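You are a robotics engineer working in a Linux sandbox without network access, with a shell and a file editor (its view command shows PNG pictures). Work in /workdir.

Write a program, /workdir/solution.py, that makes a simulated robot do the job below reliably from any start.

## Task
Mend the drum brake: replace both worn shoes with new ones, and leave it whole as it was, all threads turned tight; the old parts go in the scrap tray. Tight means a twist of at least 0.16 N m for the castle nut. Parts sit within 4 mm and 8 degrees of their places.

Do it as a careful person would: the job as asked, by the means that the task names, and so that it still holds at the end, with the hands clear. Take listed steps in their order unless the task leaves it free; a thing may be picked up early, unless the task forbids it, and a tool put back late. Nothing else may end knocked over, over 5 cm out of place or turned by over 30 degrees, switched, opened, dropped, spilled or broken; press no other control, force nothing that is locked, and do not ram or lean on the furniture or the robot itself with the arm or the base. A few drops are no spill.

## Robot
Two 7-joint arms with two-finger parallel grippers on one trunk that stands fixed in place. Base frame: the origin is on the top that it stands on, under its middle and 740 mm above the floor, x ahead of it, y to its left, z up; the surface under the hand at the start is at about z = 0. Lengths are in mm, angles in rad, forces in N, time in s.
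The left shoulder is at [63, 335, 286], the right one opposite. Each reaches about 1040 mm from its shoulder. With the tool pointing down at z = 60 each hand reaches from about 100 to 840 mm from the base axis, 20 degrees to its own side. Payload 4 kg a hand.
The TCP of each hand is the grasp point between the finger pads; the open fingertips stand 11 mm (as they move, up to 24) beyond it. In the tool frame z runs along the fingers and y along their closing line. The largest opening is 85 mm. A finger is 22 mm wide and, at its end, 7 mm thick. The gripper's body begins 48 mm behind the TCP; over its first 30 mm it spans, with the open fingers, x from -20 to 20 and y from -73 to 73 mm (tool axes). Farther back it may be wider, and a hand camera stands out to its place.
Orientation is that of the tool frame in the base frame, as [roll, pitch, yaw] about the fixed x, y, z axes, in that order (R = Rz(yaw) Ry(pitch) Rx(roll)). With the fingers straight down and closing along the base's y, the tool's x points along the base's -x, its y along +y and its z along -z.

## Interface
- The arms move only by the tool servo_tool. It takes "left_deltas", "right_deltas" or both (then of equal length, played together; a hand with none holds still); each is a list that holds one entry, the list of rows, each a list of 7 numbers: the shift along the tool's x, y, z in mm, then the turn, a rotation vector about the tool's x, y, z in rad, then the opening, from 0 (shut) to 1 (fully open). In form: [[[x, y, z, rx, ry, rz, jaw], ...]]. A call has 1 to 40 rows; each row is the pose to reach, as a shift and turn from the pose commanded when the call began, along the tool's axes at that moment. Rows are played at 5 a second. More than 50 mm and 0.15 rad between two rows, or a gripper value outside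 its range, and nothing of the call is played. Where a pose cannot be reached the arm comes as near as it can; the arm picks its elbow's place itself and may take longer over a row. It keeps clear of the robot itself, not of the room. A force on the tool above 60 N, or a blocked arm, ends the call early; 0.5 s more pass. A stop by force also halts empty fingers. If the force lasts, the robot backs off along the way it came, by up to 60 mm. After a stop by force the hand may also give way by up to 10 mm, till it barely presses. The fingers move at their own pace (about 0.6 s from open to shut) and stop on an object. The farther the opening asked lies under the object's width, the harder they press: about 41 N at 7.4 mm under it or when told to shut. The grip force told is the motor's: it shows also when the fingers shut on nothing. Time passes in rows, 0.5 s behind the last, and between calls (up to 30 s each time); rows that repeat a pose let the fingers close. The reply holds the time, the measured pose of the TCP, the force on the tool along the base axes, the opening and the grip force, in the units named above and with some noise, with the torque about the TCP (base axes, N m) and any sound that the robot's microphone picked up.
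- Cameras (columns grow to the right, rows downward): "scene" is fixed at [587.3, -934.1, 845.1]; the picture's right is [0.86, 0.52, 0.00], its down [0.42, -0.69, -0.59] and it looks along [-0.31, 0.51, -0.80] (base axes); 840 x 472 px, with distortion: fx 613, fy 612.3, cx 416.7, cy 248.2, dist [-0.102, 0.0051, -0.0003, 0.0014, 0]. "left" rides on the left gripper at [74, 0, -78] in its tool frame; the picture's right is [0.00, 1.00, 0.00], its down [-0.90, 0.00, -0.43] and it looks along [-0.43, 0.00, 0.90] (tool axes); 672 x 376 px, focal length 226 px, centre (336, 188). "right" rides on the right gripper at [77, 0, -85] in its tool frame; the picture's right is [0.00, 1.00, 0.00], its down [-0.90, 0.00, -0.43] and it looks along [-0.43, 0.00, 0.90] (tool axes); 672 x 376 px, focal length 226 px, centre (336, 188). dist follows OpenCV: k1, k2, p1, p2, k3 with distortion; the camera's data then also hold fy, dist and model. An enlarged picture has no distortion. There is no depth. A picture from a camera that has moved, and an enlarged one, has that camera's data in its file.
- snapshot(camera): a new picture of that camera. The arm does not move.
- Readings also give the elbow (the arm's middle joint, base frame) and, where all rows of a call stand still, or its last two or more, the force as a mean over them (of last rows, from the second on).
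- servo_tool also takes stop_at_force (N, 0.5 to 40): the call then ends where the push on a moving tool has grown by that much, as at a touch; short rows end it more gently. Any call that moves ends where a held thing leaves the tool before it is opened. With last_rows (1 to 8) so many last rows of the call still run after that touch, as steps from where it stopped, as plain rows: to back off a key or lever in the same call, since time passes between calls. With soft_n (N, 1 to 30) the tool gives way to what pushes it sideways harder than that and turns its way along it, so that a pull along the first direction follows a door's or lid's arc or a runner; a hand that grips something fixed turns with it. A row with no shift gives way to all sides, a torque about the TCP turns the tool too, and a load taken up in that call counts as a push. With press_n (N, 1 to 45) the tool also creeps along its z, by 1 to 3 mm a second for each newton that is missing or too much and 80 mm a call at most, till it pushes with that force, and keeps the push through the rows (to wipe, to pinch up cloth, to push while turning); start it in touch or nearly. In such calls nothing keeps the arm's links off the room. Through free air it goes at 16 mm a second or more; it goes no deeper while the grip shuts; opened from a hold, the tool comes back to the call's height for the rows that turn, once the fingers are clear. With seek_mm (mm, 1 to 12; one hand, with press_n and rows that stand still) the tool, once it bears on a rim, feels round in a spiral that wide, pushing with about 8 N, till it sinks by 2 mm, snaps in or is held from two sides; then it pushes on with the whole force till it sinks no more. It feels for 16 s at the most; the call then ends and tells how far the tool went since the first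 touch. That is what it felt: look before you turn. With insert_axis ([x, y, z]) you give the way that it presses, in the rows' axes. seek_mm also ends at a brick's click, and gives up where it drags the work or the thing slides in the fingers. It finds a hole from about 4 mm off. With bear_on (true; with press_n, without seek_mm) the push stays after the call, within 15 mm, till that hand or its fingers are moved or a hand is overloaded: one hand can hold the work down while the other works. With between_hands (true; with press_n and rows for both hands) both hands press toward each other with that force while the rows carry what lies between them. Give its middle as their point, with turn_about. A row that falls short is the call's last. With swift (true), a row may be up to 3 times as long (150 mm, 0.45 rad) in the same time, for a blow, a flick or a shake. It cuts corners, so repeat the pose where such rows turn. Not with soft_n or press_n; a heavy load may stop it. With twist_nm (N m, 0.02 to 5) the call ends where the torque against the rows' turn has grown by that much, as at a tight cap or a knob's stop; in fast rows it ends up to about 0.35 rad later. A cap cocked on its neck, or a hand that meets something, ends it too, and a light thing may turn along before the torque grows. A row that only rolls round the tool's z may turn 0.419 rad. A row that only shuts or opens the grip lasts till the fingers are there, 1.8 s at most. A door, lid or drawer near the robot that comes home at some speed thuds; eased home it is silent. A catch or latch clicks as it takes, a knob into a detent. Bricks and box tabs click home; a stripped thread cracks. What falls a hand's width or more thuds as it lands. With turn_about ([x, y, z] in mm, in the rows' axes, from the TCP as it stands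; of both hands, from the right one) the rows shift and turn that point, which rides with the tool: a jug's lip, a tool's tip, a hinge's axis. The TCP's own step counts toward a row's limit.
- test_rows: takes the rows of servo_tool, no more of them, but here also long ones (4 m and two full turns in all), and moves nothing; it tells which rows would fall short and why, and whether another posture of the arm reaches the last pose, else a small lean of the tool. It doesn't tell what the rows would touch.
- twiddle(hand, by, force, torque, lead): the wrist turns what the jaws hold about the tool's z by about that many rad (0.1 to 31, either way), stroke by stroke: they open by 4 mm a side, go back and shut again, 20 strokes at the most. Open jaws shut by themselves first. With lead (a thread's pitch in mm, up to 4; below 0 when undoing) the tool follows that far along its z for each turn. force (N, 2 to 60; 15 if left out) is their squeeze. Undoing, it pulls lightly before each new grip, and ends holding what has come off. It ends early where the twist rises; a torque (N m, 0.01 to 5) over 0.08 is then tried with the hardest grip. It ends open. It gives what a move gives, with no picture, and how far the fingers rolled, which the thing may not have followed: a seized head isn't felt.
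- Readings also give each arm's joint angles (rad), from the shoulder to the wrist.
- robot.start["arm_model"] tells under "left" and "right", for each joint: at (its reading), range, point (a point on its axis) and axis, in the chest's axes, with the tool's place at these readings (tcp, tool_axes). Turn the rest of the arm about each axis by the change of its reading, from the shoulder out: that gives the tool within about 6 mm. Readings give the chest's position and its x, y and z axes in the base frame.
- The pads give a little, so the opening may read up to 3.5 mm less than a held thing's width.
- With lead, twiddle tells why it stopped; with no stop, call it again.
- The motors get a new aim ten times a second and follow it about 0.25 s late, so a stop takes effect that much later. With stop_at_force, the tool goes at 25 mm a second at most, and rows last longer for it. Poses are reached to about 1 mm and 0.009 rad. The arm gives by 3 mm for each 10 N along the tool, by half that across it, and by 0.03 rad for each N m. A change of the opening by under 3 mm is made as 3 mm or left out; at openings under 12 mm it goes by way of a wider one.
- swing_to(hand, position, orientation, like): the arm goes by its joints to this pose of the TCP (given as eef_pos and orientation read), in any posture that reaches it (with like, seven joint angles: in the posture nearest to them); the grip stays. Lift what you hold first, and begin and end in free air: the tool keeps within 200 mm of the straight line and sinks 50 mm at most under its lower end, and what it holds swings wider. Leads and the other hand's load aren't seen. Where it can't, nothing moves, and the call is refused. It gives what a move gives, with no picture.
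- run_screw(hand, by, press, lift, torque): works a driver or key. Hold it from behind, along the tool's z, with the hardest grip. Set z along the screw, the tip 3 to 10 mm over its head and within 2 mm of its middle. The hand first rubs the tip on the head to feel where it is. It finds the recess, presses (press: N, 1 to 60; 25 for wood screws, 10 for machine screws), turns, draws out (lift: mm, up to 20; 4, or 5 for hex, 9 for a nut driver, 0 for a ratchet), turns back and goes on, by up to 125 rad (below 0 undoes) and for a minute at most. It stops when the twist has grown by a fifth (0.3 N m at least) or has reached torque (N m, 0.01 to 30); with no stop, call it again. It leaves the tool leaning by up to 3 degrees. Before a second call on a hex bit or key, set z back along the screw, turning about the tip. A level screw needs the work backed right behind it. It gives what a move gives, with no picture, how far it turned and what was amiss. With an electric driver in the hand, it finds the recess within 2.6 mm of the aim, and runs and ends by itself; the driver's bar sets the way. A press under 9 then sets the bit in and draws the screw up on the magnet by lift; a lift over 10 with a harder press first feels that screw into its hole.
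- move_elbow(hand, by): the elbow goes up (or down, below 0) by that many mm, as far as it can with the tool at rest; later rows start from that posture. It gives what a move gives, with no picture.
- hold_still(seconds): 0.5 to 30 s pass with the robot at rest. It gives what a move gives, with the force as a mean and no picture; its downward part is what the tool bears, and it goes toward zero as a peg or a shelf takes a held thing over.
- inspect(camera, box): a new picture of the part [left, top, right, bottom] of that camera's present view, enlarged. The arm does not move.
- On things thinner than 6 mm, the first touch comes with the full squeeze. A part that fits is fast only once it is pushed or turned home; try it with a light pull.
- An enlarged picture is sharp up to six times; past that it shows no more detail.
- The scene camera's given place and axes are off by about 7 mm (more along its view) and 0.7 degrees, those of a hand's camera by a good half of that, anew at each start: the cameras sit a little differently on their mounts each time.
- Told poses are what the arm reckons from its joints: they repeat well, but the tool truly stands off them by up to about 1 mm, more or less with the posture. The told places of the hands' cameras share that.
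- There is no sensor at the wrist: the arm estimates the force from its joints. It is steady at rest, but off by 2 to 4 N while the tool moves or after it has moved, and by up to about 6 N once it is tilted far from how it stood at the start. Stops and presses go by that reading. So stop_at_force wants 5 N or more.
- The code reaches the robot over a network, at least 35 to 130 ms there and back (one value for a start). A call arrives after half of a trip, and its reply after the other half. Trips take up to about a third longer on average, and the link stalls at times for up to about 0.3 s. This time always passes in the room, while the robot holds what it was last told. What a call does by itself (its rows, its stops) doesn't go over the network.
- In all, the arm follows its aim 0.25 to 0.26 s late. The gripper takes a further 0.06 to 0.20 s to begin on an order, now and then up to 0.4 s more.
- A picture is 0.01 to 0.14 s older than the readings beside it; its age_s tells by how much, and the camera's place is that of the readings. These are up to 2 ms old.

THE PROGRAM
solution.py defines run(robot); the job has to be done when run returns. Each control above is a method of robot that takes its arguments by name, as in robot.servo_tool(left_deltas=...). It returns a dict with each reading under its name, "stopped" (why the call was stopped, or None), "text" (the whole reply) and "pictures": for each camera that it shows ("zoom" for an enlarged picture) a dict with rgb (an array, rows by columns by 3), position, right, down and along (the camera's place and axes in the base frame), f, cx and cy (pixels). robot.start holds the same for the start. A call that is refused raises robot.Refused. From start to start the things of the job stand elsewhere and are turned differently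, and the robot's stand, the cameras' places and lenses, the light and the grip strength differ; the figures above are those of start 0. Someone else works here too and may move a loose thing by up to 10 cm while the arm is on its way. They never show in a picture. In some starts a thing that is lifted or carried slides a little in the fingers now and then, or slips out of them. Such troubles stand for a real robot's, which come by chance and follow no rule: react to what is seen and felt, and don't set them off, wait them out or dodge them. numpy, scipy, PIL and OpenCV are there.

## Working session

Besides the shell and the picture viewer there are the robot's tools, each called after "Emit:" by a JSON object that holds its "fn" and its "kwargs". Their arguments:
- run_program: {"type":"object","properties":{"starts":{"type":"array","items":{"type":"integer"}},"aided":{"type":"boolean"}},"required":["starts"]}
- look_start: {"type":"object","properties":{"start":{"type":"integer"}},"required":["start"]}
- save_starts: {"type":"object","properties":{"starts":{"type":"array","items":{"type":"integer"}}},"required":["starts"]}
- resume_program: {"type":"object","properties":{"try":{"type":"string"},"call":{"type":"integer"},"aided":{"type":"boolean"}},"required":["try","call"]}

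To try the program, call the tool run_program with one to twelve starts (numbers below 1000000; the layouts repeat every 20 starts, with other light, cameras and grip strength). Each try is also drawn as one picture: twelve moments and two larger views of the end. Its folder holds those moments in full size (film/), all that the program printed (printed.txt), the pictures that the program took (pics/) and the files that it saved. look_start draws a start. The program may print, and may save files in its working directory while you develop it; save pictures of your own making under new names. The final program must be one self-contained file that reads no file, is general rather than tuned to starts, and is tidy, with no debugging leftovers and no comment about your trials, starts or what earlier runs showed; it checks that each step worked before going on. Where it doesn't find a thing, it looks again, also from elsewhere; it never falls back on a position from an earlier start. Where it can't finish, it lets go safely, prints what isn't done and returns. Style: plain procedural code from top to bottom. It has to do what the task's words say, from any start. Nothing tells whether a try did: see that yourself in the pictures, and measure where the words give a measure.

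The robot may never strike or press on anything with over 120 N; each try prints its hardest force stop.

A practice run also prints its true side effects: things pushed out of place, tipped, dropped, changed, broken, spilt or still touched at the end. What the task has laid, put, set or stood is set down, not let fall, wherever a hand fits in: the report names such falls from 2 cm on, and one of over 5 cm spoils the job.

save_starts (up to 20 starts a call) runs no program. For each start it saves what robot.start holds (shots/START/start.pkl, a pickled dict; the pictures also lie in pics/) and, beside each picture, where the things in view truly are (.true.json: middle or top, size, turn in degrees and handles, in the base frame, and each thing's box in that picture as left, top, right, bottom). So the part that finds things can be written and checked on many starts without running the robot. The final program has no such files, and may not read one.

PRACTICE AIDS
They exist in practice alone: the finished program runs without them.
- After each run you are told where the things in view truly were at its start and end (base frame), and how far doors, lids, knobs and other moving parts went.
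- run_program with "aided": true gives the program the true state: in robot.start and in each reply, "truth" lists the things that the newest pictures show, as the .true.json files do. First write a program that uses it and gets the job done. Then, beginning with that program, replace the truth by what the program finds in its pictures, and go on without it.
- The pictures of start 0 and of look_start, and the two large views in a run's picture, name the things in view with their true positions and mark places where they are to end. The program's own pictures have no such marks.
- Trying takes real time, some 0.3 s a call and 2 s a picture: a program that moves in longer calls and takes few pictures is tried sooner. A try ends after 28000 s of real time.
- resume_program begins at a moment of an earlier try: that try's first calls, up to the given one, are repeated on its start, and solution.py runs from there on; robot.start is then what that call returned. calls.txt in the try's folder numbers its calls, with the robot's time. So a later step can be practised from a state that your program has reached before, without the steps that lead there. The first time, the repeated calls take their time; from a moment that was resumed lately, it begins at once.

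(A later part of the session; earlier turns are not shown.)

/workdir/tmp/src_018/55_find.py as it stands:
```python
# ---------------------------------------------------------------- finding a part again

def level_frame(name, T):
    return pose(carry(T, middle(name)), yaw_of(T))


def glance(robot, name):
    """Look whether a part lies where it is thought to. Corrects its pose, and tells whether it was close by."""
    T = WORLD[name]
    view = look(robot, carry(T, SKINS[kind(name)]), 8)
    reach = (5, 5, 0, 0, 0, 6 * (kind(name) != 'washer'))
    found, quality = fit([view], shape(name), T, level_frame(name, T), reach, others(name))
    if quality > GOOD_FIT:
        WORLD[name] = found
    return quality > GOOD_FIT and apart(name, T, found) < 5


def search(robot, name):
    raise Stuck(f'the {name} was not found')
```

```bash
cd /workdir && cat src/55_find.py src/60_handle.py
```

```text
# ---------------------------------------------------------------- finding a part again

GREATEST_TILT = dict(nut=180, washer=90, drum=60, spring=90, shoe=180)
PERIOD = dict(nut=60, washer=5, drum=72, spring=180, shoe=360, tray=180)
HUNT_REACH = 110.0


def glance(robot, name):
    """Look whether a part lies as and about where it is thought to, and if so correct its pose."""
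    view = look(robot, carry(WORLD[name], SKINS[kind(name)]), 8)
    T, quality = refine([view], name, WORLD[name], (5, 5, 0, 0, 0, 6))
    tilted, if_tilted = refine([view], name, T, (3, 3, 4, 8, 8, 3))
    if quality > GOOD_FIT and (quality > if_tilted - 0.2 or apart(name, T, tilted) < 2.5):
        WORLD[name] = T
    return WORLD[name] is T


def look_round(robot, point, side, points, margin):
    """Four pictures of the points, taken with the hand over a point but stepped aside in turn."""
    for hub, least, most in ((WORLD['brake'][:3, 3], 0, 280), (SHOULDER, 205, 580)):
        spoke = (point - hub) * [1, 1, 0]
        length = max(np.linalg.norm(spoke), 1)
        point = point + spoke * (np.clip(length, least, most) / length - 1)
    views = []
    for twist in sorted((-135, -45, 45, 135), reverse=bool(STATE['wrist roll'] > 0)):
        visit(robot, upright(point, twist) @ pose((-30, side, 0)))
        views.append(look(robot, points, margin))
    return views


def resting_turns(part):
    """The ways that a kind of part comes to rest on level ground. A shoe may lie on its pins, or rock on its lining."""
    ways = [np.eye(4)] + [pose(pitch=168), pose(pitch=91) @ pose(yaw=7)] * (part == 'shoe')
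    return [turn @ way for way in ways for turn in turns(PERIOD[part], 5)]


@functools.cache
def all_turns(part):
    """Every way that a kind of part may be turned, in steps."""
    return resting_turns(part) + [
        pose(yaw=yaw, pitch=tilt) @ pose(yaw=spin) for tilt in range(15, GREATEST_TILT[part] + 1, 15)
        for yaw in np.linspace(0, 360, max(1, round(24 * unit(tilt)[1])), endpoint=False)
        for spin in range(0, PERIOD[part], 15 if tilt < 180 else 5)]


def dark_places(views, centre, top):
    """Where the nut may lie: just over some surface, and darker than its surroundings in every picture."""
    points = np.stack([ground_grid(centre, HUNT_REACH + 20, 2.5, z) for z in np.arange(7, top + 14, 3)], 2)
    darkness = []
    for view in views:
        pixels = project(view, points)
        shade = blur(sample(shades(view).mean(-1), pixels)[..., 0], 0.8)
        body, ring = (np.sort([np.roll(shade, np.rint(radius * unit(a)[:2]).astype(int), (0, 1)) for a in range(0, 360, 30)], 0)
                      for radius in (3.4, 7.6))
        darkness.append(np.where(unhidden(view, pixels), ring[2:7].mean(0) - body[4:10].mean(0), 0.1).clip(-0.1, 0.4))
    gap = np.minimum(gaps(points, 20, 'nut'), points[..., 2])
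    borne = (np.abs(gap - 10) < 5) & (np.gradient(gap, 3, axis=2) > 0.7)
    return peaks(points[8:-8, 8:-8], (np.sort(darkness, 0)[:3].mean(0) * borne)[8:-8, 8:-8], 25)


def peaks(points, scores, spacing):
    """The three points with the best scores that lie some way apart."""
    points, scores, best = np.reshape(points, (-1, 3)).astype(float), np.ravel(scores).astype(float), []
    while len(best) < 3 and scores.max() > 0:
        best.append(points[scores.argmax()])
        scores[np.linalg.norm(points - best[-1], axis=1) < spacing] = 0
    return best


def likely_places(views, name, centre, top):
    """Where the middle of a part may be, round centre and on things up to the height top."""
    if name == 'nut':
        return dark_places(views, centre, top)
    masks = [unexplained(view, [] if name in SPRINGS else others(name)) for view in views]
    fits, grid = [], np.clip(girth(name) / 20, 1.8, 3)
    for ways, rise, if_explained, count in ((resting_turns(kind(name)), 0, 0, 6), (all_turns(kind(name)), top + 3, 0.3, 3)):
        weighted = [dict(view, weights=mask.clip(if_explained)) for view, mask in zip(views, masks)]
        poses = [standing(name, turn, np.zeros(3)) for turn in ways]
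        matches = spot(weighted, shape(name), poses, centre, HUNT_REACH, grid, rise, name)
        fits += fit_matches(views, name, matches, (3, 3, 3, 9, 9, 9), count)
    return peaks([carry(T, middle(name)) for T, _ in fits], [score - 0.6 for _, score in fits], 12)


def identify(views, name, place):
    """How a part lies whose middle is about at a place, and the quality of that fit."""
    poses = [shifted(turn, (place[2] - 8) * UP - carry(turn, middle(name))) for turn in all_turns(kind(name))]
    matches = spot(views, shape(name), poses, place, 9, np.clip(girth(name) / 30, 0.9, 2), 16, name)
    T, quality = fit_matches(views, name, matches, (2, 2, 2, 9, 9, 9), 2, 0)[0]
    level, if_level = refine(views, name, grounded(name, levelled(T)), (2, 2, 0, 0, 0, 3))
    return grounded(name, level if tilt_of(T) < 20 and if_level > quality - 0.08 else T), quality


def examine(robot, name, place):
    """Look closely from four sides whether a part lies at a place, in whatever way, and if so note its pose."""
    size, thought = girth(name), WORLD[name]
    WORLD[name] = shifted(thought, place - carry(thought, middle(name)))
    T, quality = identify(look_round(robot, place + (65 + size) * UP, 40, place, size + 14), name, place)
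    alike = [T @ pose(yaw=spin) for spin in range(0, 360, 72 if name == 'drum' else 360)]
    WORLD[name] = min(alike, key=lambda U: abs(wrap(yaw_of(U) - yaw_of(thought)))) if quality > GOOD_FIT else thought
    return quality > GOOD_FIT


def hunt(robot, name, centre):
    """Look for a part round a place, however it lies and on whatever. Tells whether it is there."""
    centre, size = centre * [1, 1, 0], girth(name)
    known = np.vstack([carry(T, SKINS[kind(other)]) for other, T in WORLD.items() if other not in (name, 'arm', 'leaflet')])
    ground = np.vstack([[centre + (HUNT_REACH + size) * unit(a) for a in range(0, 360, 30)],
                        known[np.linalg.norm((known - centre)[:, :2], axis=1) < HUNT_REACH + size]])
    views = look_round(robot, centre + (150 + size) * UP, 70, ground, 12)
    return any(examine(robot, name, place) for place in likely_places(views, name, centre, ground[:, 2].max()))


def changed_places(robot, name):
    """The places on the bench that differ most from the first pictures, apart from where known things are or were."""
    points, total, count = STATE['map'] + 5 * UP, 0, 0
    things = [*STATE['first world'].items(), *(item for item in WORLD.items() if item[0] != name)]
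    for before in STATE['first views']:
        visit(robot, before['tool'])
        now = look(robot)
        covered = cover(now, [carry(T, SKINS[kind(thing)]) for thing, T in things])
        pixels = project(now, points)
        seen = unhidden(now, pixels) & (sample(cv2.dilate(covered, np.ones((5, 5))), pixels)[..., 0] == 0)
        change = (sample(shades(now), pixels) - sample(shades(before), project(before, points))) * seen[..., None]
        total = total + seen * np.sqrt(blur(np.linalg.norm(blur(change, 1.5) - blur(change, 10), axis=-1), 3))
        count = count + seen
    return peaks(points, total / (count + 0.5) * (STATE['heights'] < 100) * (np.linalg.norm((points - SHOULDER)[..., :2], axis=-1) > 130), 100)


def search(robot, name):
    """Find a part that does not lie as it was thought to: just there, there about, where the bench has changed, or on the larger things."""
    last, STATE['jaw'] = carry(WORLD[name], middle(name)), 0.0
    if (rests(name, WORLD[name]) and examine(robot, name, last)) or hunt(robot, name, last):
        return
    if name == 'nut' and examine(robot, name, carry(WORLD['brake'], 122 * UP)):
        return
    places = changed_places(robot, name) + [WORLD[other][:3, 3] for other in ('brake', 'drum', 'tray') if other in WORLD]
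    if not any(hunt(robot, name, place) for place in places):
        raise Stuck(f'the {name} was not found')


def search_tray(robot):
    """Find the tray again from higher up. What lay in it has moved along."""
    before = WORLD['tray']
    inside = {name: WORLD.pop(name) for name in WORN_SHOES if name in WORLD and in_tray(WORLD[name])}
    if not any(find_standing(look_round(robot, before[:3, 3] + height * UP, 60, None, 0), 'tray', before[:3, 3], 200) for height in (200, HIGH)):
        raise Stuck('the scrap tray was not found')
    after = min((WORLD['tray'] @ pose(yaw=turn) for turn in (0, 180)), key=lambda T: apart('tray', T, before))
    WORLD.update({name: after @ np.linalg.inv(before) @ T for name, T in inside.items()})


def find(robot, name):
    """Look at a part from above, and search for it if it is not there."""
    point = carry(WORLD[name], middle(name))
    visit(robot, upright(point + (75 + girth(name) / 2) * UP, np.clip(posture(STATE['aim'])[1], -135, 135)) @ pose((-30, 0, 0)))
    if not glance(robot, name):
        search(robot, name)


# ---------------------------------------------------------------- taking and putting

STAND_BACK = pose((0, 0, -60))
VIEWPOINT = pose((-30, 0, -75))
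THREAD = 11.0


def holding():
    """Whether the part is still between the fingers. One that has left them is thought to lie under the hand."""
    if STATE['held'] and STATE['width'] < 5:
        WORLD[STATE['held']], STATE['held'], STATE['slipped'] = held_pose(), None, True
    return STATE['held'] is not None


def let_go(robot, opening):
    """Open the fingers and draw them back."""
    if STATE['held']:
        WORLD[STATE['held']], STATE['held'] = held_pose(), None
    set_jaw(robot, opening)
    go(robot, STATE['aim'] @ STAND_BACK, 8)


def creep(robot, T, force, slack):
    """Feel towards a pose until the hand is within slack of it, or bears twice at one place. Tells whether it got there."""
    for _ in range(4):
        before = STATE['tool'][:3, 3]
        stopped = go(robot, T, 3, stop_at_force=force)
        left = np.linalg.norm(STATE['tool'][:3, 3] - T[:3, 3])
        if not stopped or left < slack or np.linalg.norm(STATE['tool'][:3, 3] - before) < 2:
            break
    return left < slack + 1


def on_spindle(T):
    return np.linalg.norm(carry(np.linalg.inv(WORLD['brake']), T[:3, 3])[:2]) < 3 and tilt_of(T) < 8


def turn_nut(robot, by, torque):
    """Turn the nut with the wrist until the robot tells why it stopped."""
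    for _ in range(5):
        reply = note(robot.twiddle(hand='right', by=by, force=25, lead=math.copysign(1.5, by), torque=torque))
        STATE['aim'] = STATE['tool']
        if 'off its thread' in reply['text'] or 'twist' in (reply['stopped'] or ''):
            break
    return reply['stopped'] or ''


def take(robot, name, grip):
    """Grip a part and lift it clear; the nut is unscrewed first. Tells whether it is in the hand."""
    at = WORLD[name] @ grip['pose']
    if not go(robot, at @ STAND_BACK, 8, stop_at_force=15) and creep(robot, at, 7, 1.5):
        if name == 'nut' and on_spindle(WORLD[name]):
            STATE['tight'] = False
            turn_nut(robot, -31, 1.0)
        if abs(set_jaw(robot, 0) - grip['width']) < 4:
            STATE['held'], STATE['grip'] = name, grip['held']
            del WORLD[name]
            if creep(robot, raised(STATE['aim'], headroom(STATE['aim'])), 15, 5) or not holding():
                return holding()
            creep(robot, at, 7, 1.5)
    let_go(robot, grip['opening'])
    return False


def check_grip(robot):
    """Look how the part sits between the fingers, where it may have slid or swung."""
    name, T = STATE['held'], held_pose()
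    view = look(robot, carry(T, SKINS[kind(name)]), 8)
    pads, spin, roll = STATE['tool'] @ pose((0, 0, 20)), name != 'washer', 0.0
    if kind(name) == 'spring':
        roll = best_of((roll, fit([view], SPRING, T @ pose(roll=roll), T, (3, 1, 0, 0, 0, 0))[1]) for roll in range(-48, 49, 6))[0]
    flat, flat_quality = fit([view], shape(name), T @ pose(roll=roll), pose(pads[:3, 3]), (2.5, 2.5, 0, 0, 0, 3 * spin))
    swung, _ = fit([view], shape(name), flat, pads, (6, 0, 6, 0, 10, 0))
    free, quality = fit([view], shape(name), swung, pads, (1.5, 1.5, 1.5, 2, 2, 2 * spin))
    T, quality = best_of([(flat, flat_quality), (free, quality - 0.06)])
    if quality > 0.4:
        STATE['grip'] = np.linalg.inv(T @ pose(roll=-roll)) @ STATE['tool']


def bring(robot, goal, force):
    """Carry the held part over a pose and lower it until it bears. Gives how far above the pose that is."""
    stopped = visit(robot, goal @ STATE['grip'])
    if not holding() or stopped:
        return np.inf
    check_grip(robot)
    go(robot, raised(goal, held_pose()[2, 3] - goal[2, 3]) @ STATE['grip'], 10)
    creep(robot, raised(goal, -3) @ STATE['grip'], force, 4.5)
    return held_pose()[2, 3] - goal[2, 3] if holding() else np.inf


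def seat(robot, grip, goal):
    """Feel the held part into its seat and leave it there; the nut is turned tight."""
    name = STATE['held']
    for side in (0, 0, 1, 2, 3, 4):
        if holding() and bring(robot, shifted(goal, unit(90 * side) * (side > 0)), 10) < 3.2:
            if name == 'nut':
                STATE['tight'] = 'twist' in turn_nut(robot, 31, 0.3)
                goal = pose(STATE['homes']['nut'][:3, 3], yaw_of(held_pose()))
            let_go(robot, grip['opening'])
            WORLD[name] = levelled(goal)


def set_down(robot, grip, goal, goals):
    """Set the held part down on the goal, or on another if there is none or something is in the way; at the last, just where it is."""
    name, height = STATE['held'], np.inf
    for _ in range(3):
        if holding() and height >= 8 and goals:
            goal = (plan(name, goals, [dict(grip, held=STATE['grip'])]) or goals[0])[1] if goal is None else goal
            height, tried, place = bring(robot, goal, 6), goal, carry(goal, middle(name))
            goal, goals = None, [(cost, T) for cost, T in goals if math.dist(carry(T, middle(name)), place) > 35]
            if holding() and height >= 8:
                STATE['inland'][np.linalg.norm((STATE['map'] - place)[..., :2], axis=-1) < 30] = 0
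    if holding():
        if height >= 8:
            creep(robot, raised(STATE['aim'], -carry(held_pose(), SKINS[kind(name)])[:, 2].min()), 6, 1.5)
        let_go(robot, grip['opening'])
        if height < 8:
            WORLD[name] = tried


def choose(name, goals, fitted):
    """A grip, a pose to take the part to, and whether that is one of the goals or only on the way to a better grip."""
    usual = [grip for grip in GRIPS[kind(name)] if not grip['makeshift']]
    direct = plan(name, goals, usual) or (None if fitted else plan(name, goals, GRIPS[kind(name)]))
    choice = direct or regrip_plan(name, goals)
    return choice and (*choice, bool(direct))


def transfer(robot, name, goals, fitted, sure):
    """One try at taking a part to a goal. Unless sure, it must be seen first. Tells whether there was a grip to try."""
    choice = choose(name, goals(), fitted)
    if not choice:
        return False
    grip, goal, direct = choice
    STATE['jaw'] = grip['opening']
    stopped = visit(robot, WORLD[name] @ grip['pose'] @ VIEWPOINT)
    if not glance(robot, name) and not sure:
        return True
    if stopped or not take(robot, name, grip):
        grip['cost'] += 2
    elif direct and fitted:
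        seat(robot, grip, goal)
        goal = direct = None
    elif 'worn' in name and in_tray(goal) and not visit(robot, goal @ STATE['grip']) and not glance(robot, 'tray'):
        search_tray(robot)
        goal = None
    if holding():
        set_down(robot, grip, goal, goals() if direct else bench_goals(name))
    return True


def in_the_way(name):
    """The fewest loose parts without which the hand could grip a part: light ones rather than heavy, and a shoe only with its springs."""
    def gap(a, b):
        return distance(shape(b), carry(np.linalg.inv(WORLD[b]) @ WORLD[a], SKINS[kind(a)])).min()

    near = [other for part in ('spring', 'washer', 'nut', 'shoe', 'drum') for other, T in WORLD.items()
            if other != name and kind(other) == part and gap(name, other) < 70 and not (other in STACK and on_spindle(T))]
    for chosen in [*itertools.combinations(near, 1), *itertools.combinations(near, 2), near]:
        removed = {other: WORLD.pop(other) for other in chosen}
        free = takeable(name, GRIPS[kind(name)])
        WORLD.update(removed)
        if free:
            return [spring for spring in SPRINGS if spring in WORLD and spring != name and spring not in chosen
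                    and any(kind(other) == 'shoe' and gap(spring, other) < 3 for other in chosen)] + list(chosen)
    return []


def drag_plan(name):
    """A tool pose with the shut fingers on a part, and a level shift that slides the part into the open."""
    T, fingers = WORLD[name], dict(width=0, opening=0)
    points = carry(T, SKINS[kind(name)])
    touches = [upright(top, twist) @ pose(pitch=lean) @ pose((0, 0, -tip_reach(0)))
               for top in points[points[:, 2] > points[:, 2].max() - 0.6] for twist in range(-135, 136, 45) for lean in (0, -15, 15)]
    touches = sorted((U for U in touches if np.isfinite(strain(U, 0)) and np.isfinite(tightness(U, fingers, (name, name)))),
                     key=lambda U: strain(U, 0) + np.linalg.norm((U[:3, 3] - points.mean(0))[:2]) / 10)
    shifts = [30 * unit(heading) for heading in range(0, 360, 30)]
    for shift in sorted(shifts, key=lambda shift: -gaps(points + shift, 30, name).mean()):
        way_free = min(room(points + share * shift + 2 * UP, name) for share in (0.25, 0.5, 0.75, 1)) > 0.5
        touch = next((U for U in touches if np.isfinite(tightness(shifted(U, shift), fingers, (name, name)))), None)
        if way_free and touch is not None and rests(name, shifted(T, shift)):
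            return touch, shift
    return None


def drag(robot, name, touch, shift):
    """Press lightly on a part and slide it along."""
    STATE['jaw'] = 0.0
    if not visit(robot, touch) and creep(robot, raised(touch, -2), 15, 3):
        go(robot, shifted(STATE['aim'], shift), 3, stop_at_force=15)
        WORLD[name] = shifted(WORLD[name], (STATE['tool'] - touch)[:3, 3] * [1, 1, 0])
    let_go(robot, 0)


def make_way(robot, name):
    """Move aside a loose part that keeps the hand from another; from fixed things, drag that one away."""
    for other in in_the_way(name):
        find(robot, other)
        if transfer(robot, other, lambda: tray_goals(other) if 'worn' in other else bench_goals(other), False, True):
            return find(robot, other)
    choice = drag_plan(name)
    if not choice:
        raise Stuck(f'there is no way to grip the {name}')
    drag(robot, name, *choice)


def move(robot, name, goals, arrived, fitted=False):
    """Bring a part to one of the poses that goals() gives, until a look shows that it has arrived."""
    tries = 0
    while not arrived(WORLD[name]):
        if tries == 14:
            raise Stuck(f'the {name} could not be brought to its place')
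        if not transfer(robot, name, goals, fitted, tries > 0) and tries > 0:
            make_way(robot, name)
        find(robot, name)
        tries += 1
```

```bash
cd /workdir && cat src/70_job.py; cat dev/trace.py dev/drop2.py dev/st.py dev/r10.py
```

```text
# ---------------------------------------------------------------- the job

WORN_SHOES = ('first worn shoe', 'second worn shoe')
NEW_SHOES = ('first new shoe', 'second new shoe')
SPRINGS = ('first spring', 'second spring')
STEPS = ('take off the nut, the washer and the drum', 'unhook the springs', 'lay the worn shoes in the scrap tray',
         'fit the new shoes, the springs and the drum', 'put back the washer', 'turn the nut tight')


def park(robot, name):
    """Lay a part on free bench."""
    move(robot, name, lambda: bench_goals(name), lambda T: tilt_of(T) < 6 and lies_free(name, T))


def keep_place_for_drum(robot):
    """Choose the drum's place on the bench. If there is none, move new shoes aside to make one."""
    for aside in ((), NEW_SHOES[:1], NEW_SHOES[1:], NEW_SHOES):
        removed = {name: WORLD.pop(name) for name in aside}
        places = free_places('drum', 1)
        WORLD.update(removed)
        if places:
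            STATE['kept place'] = places[0][1]
            for name in aside:
                park(robot, name)
            return
    raise Stuck('there is no room on the bench for the drum')


def scrap(robot, name):
    """Lay a worn shoe in the scrap tray."""
    move(robot, name, lambda: tray_goals(name), in_tray)


def pins(spring):
    """The two places on the new shoes' pins where a spring's eyes belong."""
    side = 1 if spring == SPRINGS[0] else -1
    return [carry(WORLD[shoe], (33.2, 30.2 * side * k, 21)) for shoe, k in zip(NEW_SHOES, (1, -1))][::side]


def shoes_ready():
    """Whether both new shoes sit, or have only shifted within their play while the springs still span their pins."""
    return all(map(sits, NEW_SHOES)) or (all(apart(name, WORLD[name], STATE['homes'][name]) < 3.5 for name in NEW_SHOES)
                                         and all(abs(math.dist(*pins(name)) - 66.4) < 2.5 for name in SPRINGS))


def seats(name):
    """The poses in which a part sits in the brake. A spring has them only while the new shoes are ready for it."""
    if name not in SPRINGS:
        return [STATE['homes'][name]]
    a, b = pins(name)
    yaw = math.degrees(math.atan2(*(a - b)[1::-1]))
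    return [pose((a + b) / 2, yaw + turn, 0, roll) for roll in (0, -9, 9, -12, 12, -15, 15) for turn in (0, 180)] * shoes_ready()


def sits(name):
    return any(apart(name, WORLD[name], T) < (2.2 if kind(name) == 'shoe' else 3) for T in seats(name))


def refit(robot, name, give_up=lambda: False):
    """Put a part on its seat."""
    move(robot, name, lambda: [(tilt_of(T) / 5, T) for T in seats(name)],
         lambda _: sits(name) or not seats(name) or give_up(), True)


def rebuild(robot):
    """Fit the new shoes and the springs, and when a last look shows all four in their places, the drum.

    A drum that slips may knock them off, so they are then looked at again.
    """
    for _ in range(6):
        park(robot, 'drum')
        if not shoes_ready():
            for name in SPRINGS:
                park(robot, name)
            for name in NEW_SHOES:
                refit(robot, name)
        find(robot, NEW_SHOES[0])
        for name in SPRINGS:
            refit(robot, name)
        for name in SPRINGS + NEW_SHOES:
            find(robot, name)
        if all(map(sits, SPRINGS)):
            STATE['slipped'] = False
            refit(robot, 'drum', lambda: STATE['slipped'])
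            if sits('drum'):
                return
    raise Stuck('the new shoes, the springs and the drum do not stay in their places')


def mend(robot):
    """Do the steps in their order, and count each when a look has shown it done."""
    survey(robot)
    homes = STATE['homes'] = {name: WORLD[name] for name in STACK}
    WORLD.update(inner_parts(WORLD['brake']))
    keep_place_for_drum(robot)
    for name in ('nut', 'washer', 'drum'):
        park(robot, name)
    STATE['kept place'] = None
    STATE['steps done'] += 1

    look_inside(robot)
    homes.update({new: WORLD[worn] for new, worn in zip(NEW_SHOES, WORN_SHOES)})
    for name in SPRINGS:
        park(robot, name)
    STATE['steps done'] += 1

    for name in WORN_SHOES:
        scrap(robot, name)
    STATE['steps done'] += 1

    rebuild(robot)
    STATE['steps done'] += 1

    refit(robot, 'washer')
    STATE['steps done'] += 1

    move(robot, 'nut', lambda: [(0, raised(homes['nut'], THREAD))],
         lambda T: STATE['tight'] and np.linalg.norm(T[:3, 3] - homes['nut'][:3, 3]) < 3, True)
    for name in WORN_SHOES:
        scrap(robot, name)
    STATE['steps done'] += 1


def withdraw(robot):
    """Set down whatever the hand holds, and lift it clear."""
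    if holding():
        width = round(STATE['width'])
        grip = dict(pose=STATE['grip'], held=STATE['grip'], width=width, opening=width + 8, cost=0)
        set_down(robot, grip, None, bench_goals(STATE['held']))
    rise_to(robot, 250)


def run(robot):
    WORLD.clear()
    STATE.update({'hand mount': np.eye(4), 'held': None, 'jaw': 85.0, 'tight': False, 'kept place': None, 'steps done': 0})
    note(robot.start)
    STATE['aim'] = STATE['tool']
    try:
        mend(robot)
        print('The brake is mended.')
    except Exception as trouble:
        print(f'Stopped: {trouble}. Not done: {"; ".join(STEPS[STATE["steps done"]:])}.')
    withdraw(robot)




# ---- debugging wrappers (development only)
import pickle, time, copy
np.set_printoptions(suppress=True, linewidth=220)
S = {'n': 0, 'calls': 0, 'truth': []}
def say(T):
    return 'None' if T is None else '%s y%.1f t%.1f' % (T[:3, 3].round(1), yaw_of(T), tilt_of(T))
def tr(name):
    T = WORLD[name] if name in WORLD else held_pose(); c = carry(T, middle(name))
    L = [t for t in S['truth'] if kind(name) in t['name'] and 'centre' in t and 'plate' not in t['name']]
    if not L: return ''
    t = min(L, key=lambda t: np.linalg.norm(c - t['centre']))
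    return ' TRUE d%s y%s t%s' % ((c - t['centre']).round(1), t['yaw'], t.get('tilt'))
def log(*a): print('%3d %4.0f' % (S['calls'], S.get('clock', 0)), *a, flush=True)
def wrapfn(name, after):
    f = globals()[name]
    def g(*a, **k):
        S['q'] = [] if name in ('glance', 'check_grip', 'look_inside') else S.get('q', []); t0 = time.process_time()
        r = f(*a, **k); S['dt'] = time.process_time() - t0; after(r, *a, **k); return r
    globals()[name] = g
def qs(): return 'q ' + ' '.join('%.2f' % q for q in S['q'][-4:]) + ' v%d' % S['n']
wrapfn('fit', lambda r, *a, **k: S['q'].append(r[1]))
def _look(v, *a, **k):
    S['n'] += 1
    pickle.dump(dict(v, world=dict(WORLD), mount=STATE['hand mount'], held=STATE.get('held'), grip=STATE.get('grip'), truth=S['truth']), open('v%03d.pkl' % S['n'], 'wb'))
wrapfn('look', _look)
wrapfn('glance', lambda r, robot, name: log('  glance', name, bool(r), say(WORLD[name]), qs(), tr(name)))
def _cg(r, robot):
    D = np.linalg.inv(S['G0'] @ pose((0, 0, 20))) @ STATE['grip'] @ pose((0, 0, 20))
    log('  grip', D[:3, 3].round(1), Rotation.from_matrix(D[:3, :3]).as_rotvec(degrees=True).round(1), qs(), 'w', STATE['width'], tr(STATE['held']))
wrapfn('check_grip', _cg)
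def _take(r, robot, name, grip): S['G0'] = STATE.get('grip'); log('  take', name, r, 'w', STATE['width'], 'z %.0f' % STATE['tool'][2, 3])
wrapfn('take', _take)
wrapfn('bring', lambda r, *a: log('  bring %.1f' % r, 'F', STATE['force']))
def _plan(r, name, goals, choice):
    if name not in WORLD: return log('replan', r and say(r[1]))
    if r is None: return log('plan', name, 'NONE', len(goals), '%.0fs' % S['dt'])
    g, goal = r; A, B = WORLD[name] @ g['pose'], goal @ g['held']
    log('plan', name, 'to', say(goal), 'G', g['pose'][:3, 3].round(0), g['pose'][:3, 2].round(2), 'mk' * g['makeshift'], 'post', np.round(posture(A)), np.round(posture(B)), 'tight %.1f %.1f' % (tightness(A, g, (name, None)), tightness(B, g, (name, name))), '%.0fs' % S['dt'])
wrapfn('plan', _plan)
wrapfn('calibrate', lambda r, *a: log('calibrate %.2f' % r, say(WORLD['brake']), STATE['hand mount'][:3, 3].round(1)))
wrapfn('survey', lambda r, *a: log('survey', *[n + ' ' + say(WORLD[n]) for n in WORLD if 'new' in n or n == 'tray']))
wrapfn('look_inside', lambda r, *a: log('inside', qs(), *[(np.linalg.inv(T) @ WORLD[n])[:2, 3].round(1).tolist() + [round(yaw_of(np.linalg.inv(T) @ WORLD[n]), 1)] for n, T in inner_parts(WORLD['brake']).items()]))
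wrapfn('fit_matches', lambda r, views, name, *a: log('    fits', *['%s %.2f |' % (say(T), q) for T, q in r[:3]]) if 'map' in STATE else None)
wrapfn('likely_places', lambda r, *a: log('    places', np.round(r).tolist(), '%.0fs' % S['dt']))
wrapfn('identify', lambda r, views, name, place: log('    identify', say(r[0]), 'q %.2f' % r[1], 'v%d' % (S['n'] - 3), '%.0fs' % S['dt']))
wrapfn('hunt', lambda r, robot, name, c: log('  HUNT', name, c.round(0), r, say(WORLD[name]), qs()[-22:], '%.0fs' % S['dt'], tr(name)))
wrapfn('changed_places', lambda r, *a: log('  changed', np.round(r)[:, :2].tolist()))
_move = move
def move(robot, name, *a, **k):
    pickle.dump((dict(WORLD), {k: v.astype(np.float32) if k in ('inland', 'heights') else v for k, v in STATE.items() if k not in ('map', 'first views')}), open('s%03d.pkl' % S['calls'], 'wb'))
    return _move(robot, name, *a, **k)
def hook(robot):
    for name in ('servo_tool', 'twiddle', 'inspect', 'snapshot', 'hold_still', 'move_elbow', 'swing_to', 'test_rows'):
        def wrapcall(f, name):
            def g(*a, **k):
                r = f(*a, **k); S['calls'] += 1; S['clock'] = r.get('clock', S.get('clock', 0))
                if r.get('pictures'): S['truth'] = r.get('truth', [])
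                extra = [l for l in r['text'].split('\n') if not l.startswith(('left_', 'right_', 'clock', 'chest', 'right joints', 'left joints', 'stopped', 'truth', 'stops so far'))] if not r.get('pictures') else []
                if name == 'twiddle': log('    twiddle', k['by'], r['right_eef_pos'], 'w', r['right_width'], 'M', r['right_moment'], r['stopped'], extra)
                elif extra or (r['stopped'] and 'force on the tool changed' not in r['stopped']): log('    !', (r['stopped'] or '')[:90], str(extra)[:200], r.get('right_eef_pos'))
                if 'right_elbow' in r and (r['right_elbow'][2] < 520 or abs(wrap(STATE['wrist roll'] - posture(STATE['tool'])[1])) > 80) and S['calls'] > S.get('warned', 0) + 8:
                    S['warned'] = S['calls']; log('    elbow', r['right_elbow'], np.degrees(r['right_joint angles']).round(0))
                return r
            return g
        setattr(robot, name, wrapcall(getattr(robot, name), name))
_run = run
def run(robot):
    hook(robot); _run(robot)
import builtins
_LOG = open('log.txt', 'w')
def log(*a): builtins.print('%3d %4.0f' % (S['calls'], S.get('clock', 0)), *a, file=_LOG, flush=True)
wrapfn('in_the_way', lambda r, name: log('  in the way of', name, r))
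wrapfn('drag', lambda r, robot, name, touch, shift: log('  DRAG', name, shift.round(0), say(WORLD[name]), STATE['force']))
wrapfn('examine', lambda r, robot, name, place: log('  examine', name, r, tr(name)))
_mend = mend
def mend(robot):
    import traceback
    try: _mend(robot)
    except Exception: log('TROUBLE', traceback.format_exc()); raise


# ---- drop harness (development only): opens the jaws in mid-carry, and repairs wrong hunts from the truth
import random
D = {'p': 0.7, 'seed': 1, 'done': set(), 'plan': None, 'path': 0.0, 'for': None}
_play = play
def play(robot, path, **options):
    name = STATE['held']
    if not name or STATE['jaw'] > 0:
        D['for'] = None
        return _play(robot, path, **options)
    if 'rng' not in D: D['rng'] = random.Random(int(abs(WORLD['brake'][0, 3]) * 1e4) + D.get('seed', 0))
    rng, centre = D['rng'], WORLD['brake'][:3, 3]
    if D['for'] != name:
        inside = np.linalg.norm((carry(held_pose(), middle(name)) - centre)[:2]) < 70 and held_pose()[2, 3] > 40
        key = (name, STATE['steps done'] >= 3)
        D.update({'for': name, 'path': 0.0, 'plan': None})
        if 'shoe' in name and D.setdefault('n', {}).get(key, 0) < 1 + key[1] and inside != key[1] and tilt_of(held_pose()) < 5:
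            D['plan'] = ('after', rng.uniform(85, 135)) if inside else ('within', rng.uniform(85, 135)); D['key'] = key
    if D['plan']:
        last = STATE['aim']
        for k, T in enumerate(path):
            D['path'] += np.linalg.norm(T[:3, 3] - last[:3, 3]); last = T
            if np.linalg.norm((T[:3, 3] - centre)[:2]) > D['plan'][1] if D['plan'][0] == 'after' else np.linalg.norm((T[:3, 3] - centre)[:2]) < D['plan'][1] and D['path'] > 50:
                first = max(0, k - 8); D['n'][D['key']] = D['n'].get(D['key'], 0) + 1
                if first and (stopped := _play(robot, path[:first], **options)): return stopped
                rows, width = [], STATE['width']
                for j, U in enumerate(path[first:k + 3] + [path[:k + 3][-1]] * 2):
                    step = np.linalg.inv(STATE['aim']) @ U
                    rows.append([*step[:3, 3].tolist(), *Rotation.from_matrix(step[:3, :3]).as_rotvec().tolist(), (width + 9) / 85 if first + j >= k else 0.0])
                note(robot.servo_tool(right_deltas=[rows])); STATE['aim'] = STATE['tool']
                log('  DROP', name, D['plan'], say(held_pose()), 'rel', (carry(held_pose(), middle(name)) - centre).round(0)); D['plan'] = None
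                _play(robot, [STATE['aim']])
                return 'the held thing left the tool'
    return _play(robot, path, **options)

def true_thing(robot, name):
    key = {'shoe': 'worn' if 'worn' in name else 'new'}.get(kind(name), kind(name))
    L = [t for t in S['truth'] + robot.snapshot(camera='scene').get('truth', []) if key in t['name'] and kind(name) in t['name'] and 'centre' in t and 'plate' not in t['name']]
    twins = [carry(T, middle(o)) for o, T in WORLD.items() if o != name and o.split()[1:] == name.split()[1:] and kind(o) == kind(name)]
    return max(L, key=lambda t: min([np.linalg.norm(c - t['centre']) for c in twins] + [99]), default=None)

_hunt, _look_round = hunt, look_round
def look_round(robot, *a):
    return _look_round(robot, *a)
wrapfn('look', lambda *a, **k: D.setdefault('truths', []).extend(S['truth']))
def hunt(robot, name, centre):
    D['truths'] = []; first = S['n'] + 1; world = dict(WORLD)
    r = _hunt(robot, name, centre); S['truth'] = D['truths']; t = true_thing(robot, name) if name != 'tray' else None
    pickle.dump(dict(name=name, centre=centre, first=first, last=S['n'], truth=t, world=world, result=r and WORLD[name]), open('h%03d.pkl' % first, 'wb'))
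    if not t:
        log('  ** no truth for', name); return r
    tilt = tilt_of(WORLD[name]); off = np.linalg.norm(carry(WORLD[name], middle(name)) - t['centre'])
    inside = np.abs((t['centre'] - centre)[:2]).max() < 105
    good = r and off < 5 and min(abs(tilt - t['tilt']), abs(180 - tilt - t['tilt']) if kind(name) in ('washer', 'spring') else 99) < 12
    log('  ** hunt', name, 'v%d' % first, 'OK' if good else 'WRONG' if r else 'MISSED' if inside else 'outside', t['centre'], t['yaw'], t['tilt'])
    if good or (not r and not inside) or (r and off < 5): return r
    c, size = np.array(t['centre']), girth(name); WORLD[name] = world[name]
    WORLD[name], q = identify(_look_round(robot, c + (65 + size) * UP, 40, c, size + 14), name, c)
    log('  ** repaired', say(WORLD[name]), 'q %.2f' % q, tr(name))
    return True


_refit = refit
def refit(robot, name, *a):
    if name in SPRINGS: raise Stuck('harness ends here')
    _refit(robot, name, *a)
# helpers: load a saved state
from sv import *
def say(T): return '%s y%.0f t%.0f' % (T[:3, 3].round(1), yaw_of(T), tilt_of(T))
def saved(run, call=None):
    files=sorted(glob.glob('/workdir/runs/%s*/s[0-9]*.pkl'%run), key=lambda f:int(f.split('/')[-1][1:-4]))
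    f=[f for f in files if call is None or int(f.split('/')[-1][1:-4])<=call][-1]
    W,St=pickle.load(open(f,'rb')); WORLD.clear(); WORLD.update(W); STATE.update(St)
    STATE['map']=ground_grid(St['first world']['brake'][:3,3],len(St['inland'])-1,MAP_GRID); STATE.setdefault('kept place',None)
def culprits(T, opening, skip=None, lim=1.5):
    H=hand_skin(opening); pts=carry(T,H); out=[]
    for n in WORLD:
        if n==skip: continue
        d=distance(shape(n),carry(np.linalg.inv(WORLD[n]),pts))
        if d.min()<lim: out.append((n,round(d.min(),1),H[d.argmin()].round(0).tolist()))
    return out
from st import *
for run in sys.argv[2:]:
    last=None
    for f in sorted(glob.glob('/workdir/runs/%s/v[0-9]*.pkl'%run)):
        v=pickle.load(open(f,'rb'))
        for t in v['truth']:
            if sys.argv[1] in t['name'] and 'centre' in t:
                if last is None or np.abs(np.subtract(t['centre'],last)).max()>1.5: print(run,f[-8:],'(prev %s)'%(prev if last else ''),t['centre'],t['yaw'],'tool',v['tool'][:3,3].round(),v['held'])
                last=t['centre']; prev=f[-8:]
```

```bash
cd /workdir && python3 dev/r10.py leaflet 033_start219 033_start204; ls runs/033_start219 | head -30; cat dev/sv.py dev/brief.sh; head -c 1500 runs/033_start219/calls.txt
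```

```text
033_start219 v001.pkl (prev ) [473.0, -290.0, 133.0] -49.0 tool [ 202. -452.  320.] None
033_start219 v045.pkl (prev v044.pkl) [475.0, -289.0, 133.0] -49.0 tool [ 266. -286.  220.] None
033_start219 v101.pkl (prev v100.pkl) [479.0, -305.0, 133.0] -49.0 tool [ 424. -476.  188.] None
033_start219 v105.pkl (prev v104.pkl) [482.0, -314.0, 133.0] -49.0 tool [ 427. -458.  188.] None
033_start219 v109.pkl (prev v108.pkl) [486.0, -332.0, 133.0] -50.0 tool [ 432. -473.  178.] None
033_start219 v117.pkl (prev v116.pkl) [495.0, -346.0, 133.0] -50.0 tool [ 411. -472.  173.] None
033_start219 v126.pkl (prev v125.pkl) [494.0, -347.0, 133.0] -49.0 tool [ 409. -476.  147.] None
033_start219 v127.pkl (prev v126.pkl) [496.0, -347.0, 133.0] -49.0 tool [ 406. -481.  168.] None
033_start219 v129.pkl (prev v128.pkl) [494.0, -345.0, 133.0] -48.0 tool [ 397. -570.   90.] None
033_start219 v135.pkl (prev v134.pkl) [502.0, -353.0, 133.0] -48.0 tool [ 372. -480.  175.] None
033_start219 v139.pkl (prev v138.pkl) [503.0, -348.0, 133.0] -48.0 tool [ 344. -504.  187.] None
033_start219 v143.pkl (prev v142.pkl) [508.0, -360.0, 133.0] -48.0 tool [ 397. -494.  179.] None
033_start219 v154.pkl (prev v153.pkl) [517.0, -350.0, 133.0] -46.0 tool [ 650. -418.  308.] None
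033_start219 v159.pkl (prev v158.pkl) [519.0, -351.0, 133.0] -46.0 tool [ 567. -516.  188.] None
033_start219 v163.pkl (prev v162.pkl) [539.0, -331.0, 133.0] -47.0 tool [ 545. -538.  187.] None
033_start219 v193.pkl (prev v191.pkl) [565.0, -354.0, 133.0] -48.0 tool [ 338. -575.  297.] None
033_start204 v001.pkl (prev ) [519.0, -265.0, 133.0] -26.0 tool [ 208. -443.  320.] None
033_start204 v032.pkl (prev v031.pkl) [521.0, -263.0, 133.0] -27.0 tool [ 232. -277.  270.] None
calls.txt
film
film.png
h032.pkl
h046.pkl
h068.pkl
h078.pkl
h105.pkl
h131.pkl
h151.pkl
h155.pkl
h171.pkl
h194.pkl
h209.pkl
h224.pkl
h239.pkl
h249.pkl
h276.pkl
h286.pkl
log.txt
pics
printed.txt
s031.pkl
s053.pkl
s069.pkl
s090.pkl
s107.pkl
s130.pkl
s181.pkl
s240.pkl
from lib import *
def load(run, k):
    v=pickle.load(open(glob.glob('/workdir/runs/%s*/v%03d.pkl'%(run,k))[0],'rb')); WORLD.clear(); WORLD.update(v['world']); STATE['hand mount']=v['mount']; return v
if __name__=='__main__':
    ims=[]
    for k in map(int,sys.argv[3:]):
        v=load(sys.argv[1],k)
        items=[(shape(v['held']),v['tool']@np.linalg.inv(v['grip']))] if v['held'] else []
        im=draw(v,items); cv2.putText(im,'v%d'%k,(4,16),0,0.6,(0,255,255),2); ims.append(im)
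    mont(ims,'tmp/a.png',int(sys.argv[2]))
# sh dev/brief.sh RUN : the unusual lines of each log
for d in /workdir/runs/$1*; do echo "== $(basename $d): $(cut -c1-70 $d/printed.txt | head -1)"; grep -v "glance.*True\|  grip \|plan .* to \|take .* True\|twiddle\|bring -\?[0-3]\.\|fits\|out of reach\|identify\|calibrate\|survey\|inside\|elbow\|places\|examine.*True\|NONE" $d/log.txt | sed 's/ \+/ /g; s/stopped in row [0-9]* (right hand): //; s/; the commanded pose.*\[\]//' | cut -c1-${2:-120} | head -${3:-40}; done
1 3.8 s servo_tool
2 5.6 s servo_tool
3 8.2 s servo_tool
4 12.7 s servo_tool
5 13.7 s servo_tool
6 15.3 s swing_to
7 19.6 s servo_tool
8 19.6 s snapshot
9 22.8 s servo_tool
10 22.9 s snapshot
11 26.1 s servo_tool
12 26.1 s snapshot
13 29.3 s servo_tool
14 29.4 s snapshot
15 30.9 s servo_tool
16 32.5 s servo_tool
17 32.6 s inspect
18 35.8 s servo_tool
19 35.8 s inspect
20 39.0 s servo_tool
21 39.1 s inspect
22 42.3 s servo_tool
23 42.4 s inspect
24 74.7 s servo_tool
25 74.7 s snapshot
26 79.1 s servo_tool
27 79.2 s snapshot
28 83.6 s servo_tool
29 83.7 s snapshot
30 88.1 s servo_tool
31 88.2 s snapshot
32 99.8 s servo_tool
33 101.6 s servo_tool
34 101.7 s inspect
35 104.2 s servo_tool
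36 108.8 s servo_tool
37 109.6 s servo_tool
38 172.1 s twiddle
39 241.2 s twiddle
40 307.9 s twiddle
41 308.9 s servo_tool
42 313.5 s servo_tool
43 318.1 s servo_tool
44 319.9 s servo_tool
45 325.0 s servo_tool
46 326.2 s servo_tool
47 326.3 s inspect
48 327.4 s servo_tool
49 331.0 s servo_tool
50 332.4 s servo_tool
51 334.8 s servo_tool
52 337.2 s servo_tool
53 337.3 s inspect
54 346.3 s servo_tool
55 346.4 s inspect
56 348.7 s servo_tool
57 353.3 s servo_tool
58 354.1 s servo_tool
59 355.2 s servo_tool
60 358.6 s servo_tool
61 363.8 s servo_tool
62 365.9 s servo_tool
63 366.0 s inspect
64 367.1 s servo_tool
65 370.7 s servo_tool
66 372.3 s servo_tool
67 374.6 s servo_tool
68 377.0 s servo_tool
69 377.1 s inspect
70 382.9 s servo_tool
71 383.0 s inspect
72 385.6 s servo_tool
73 390.2 s servo_too
```

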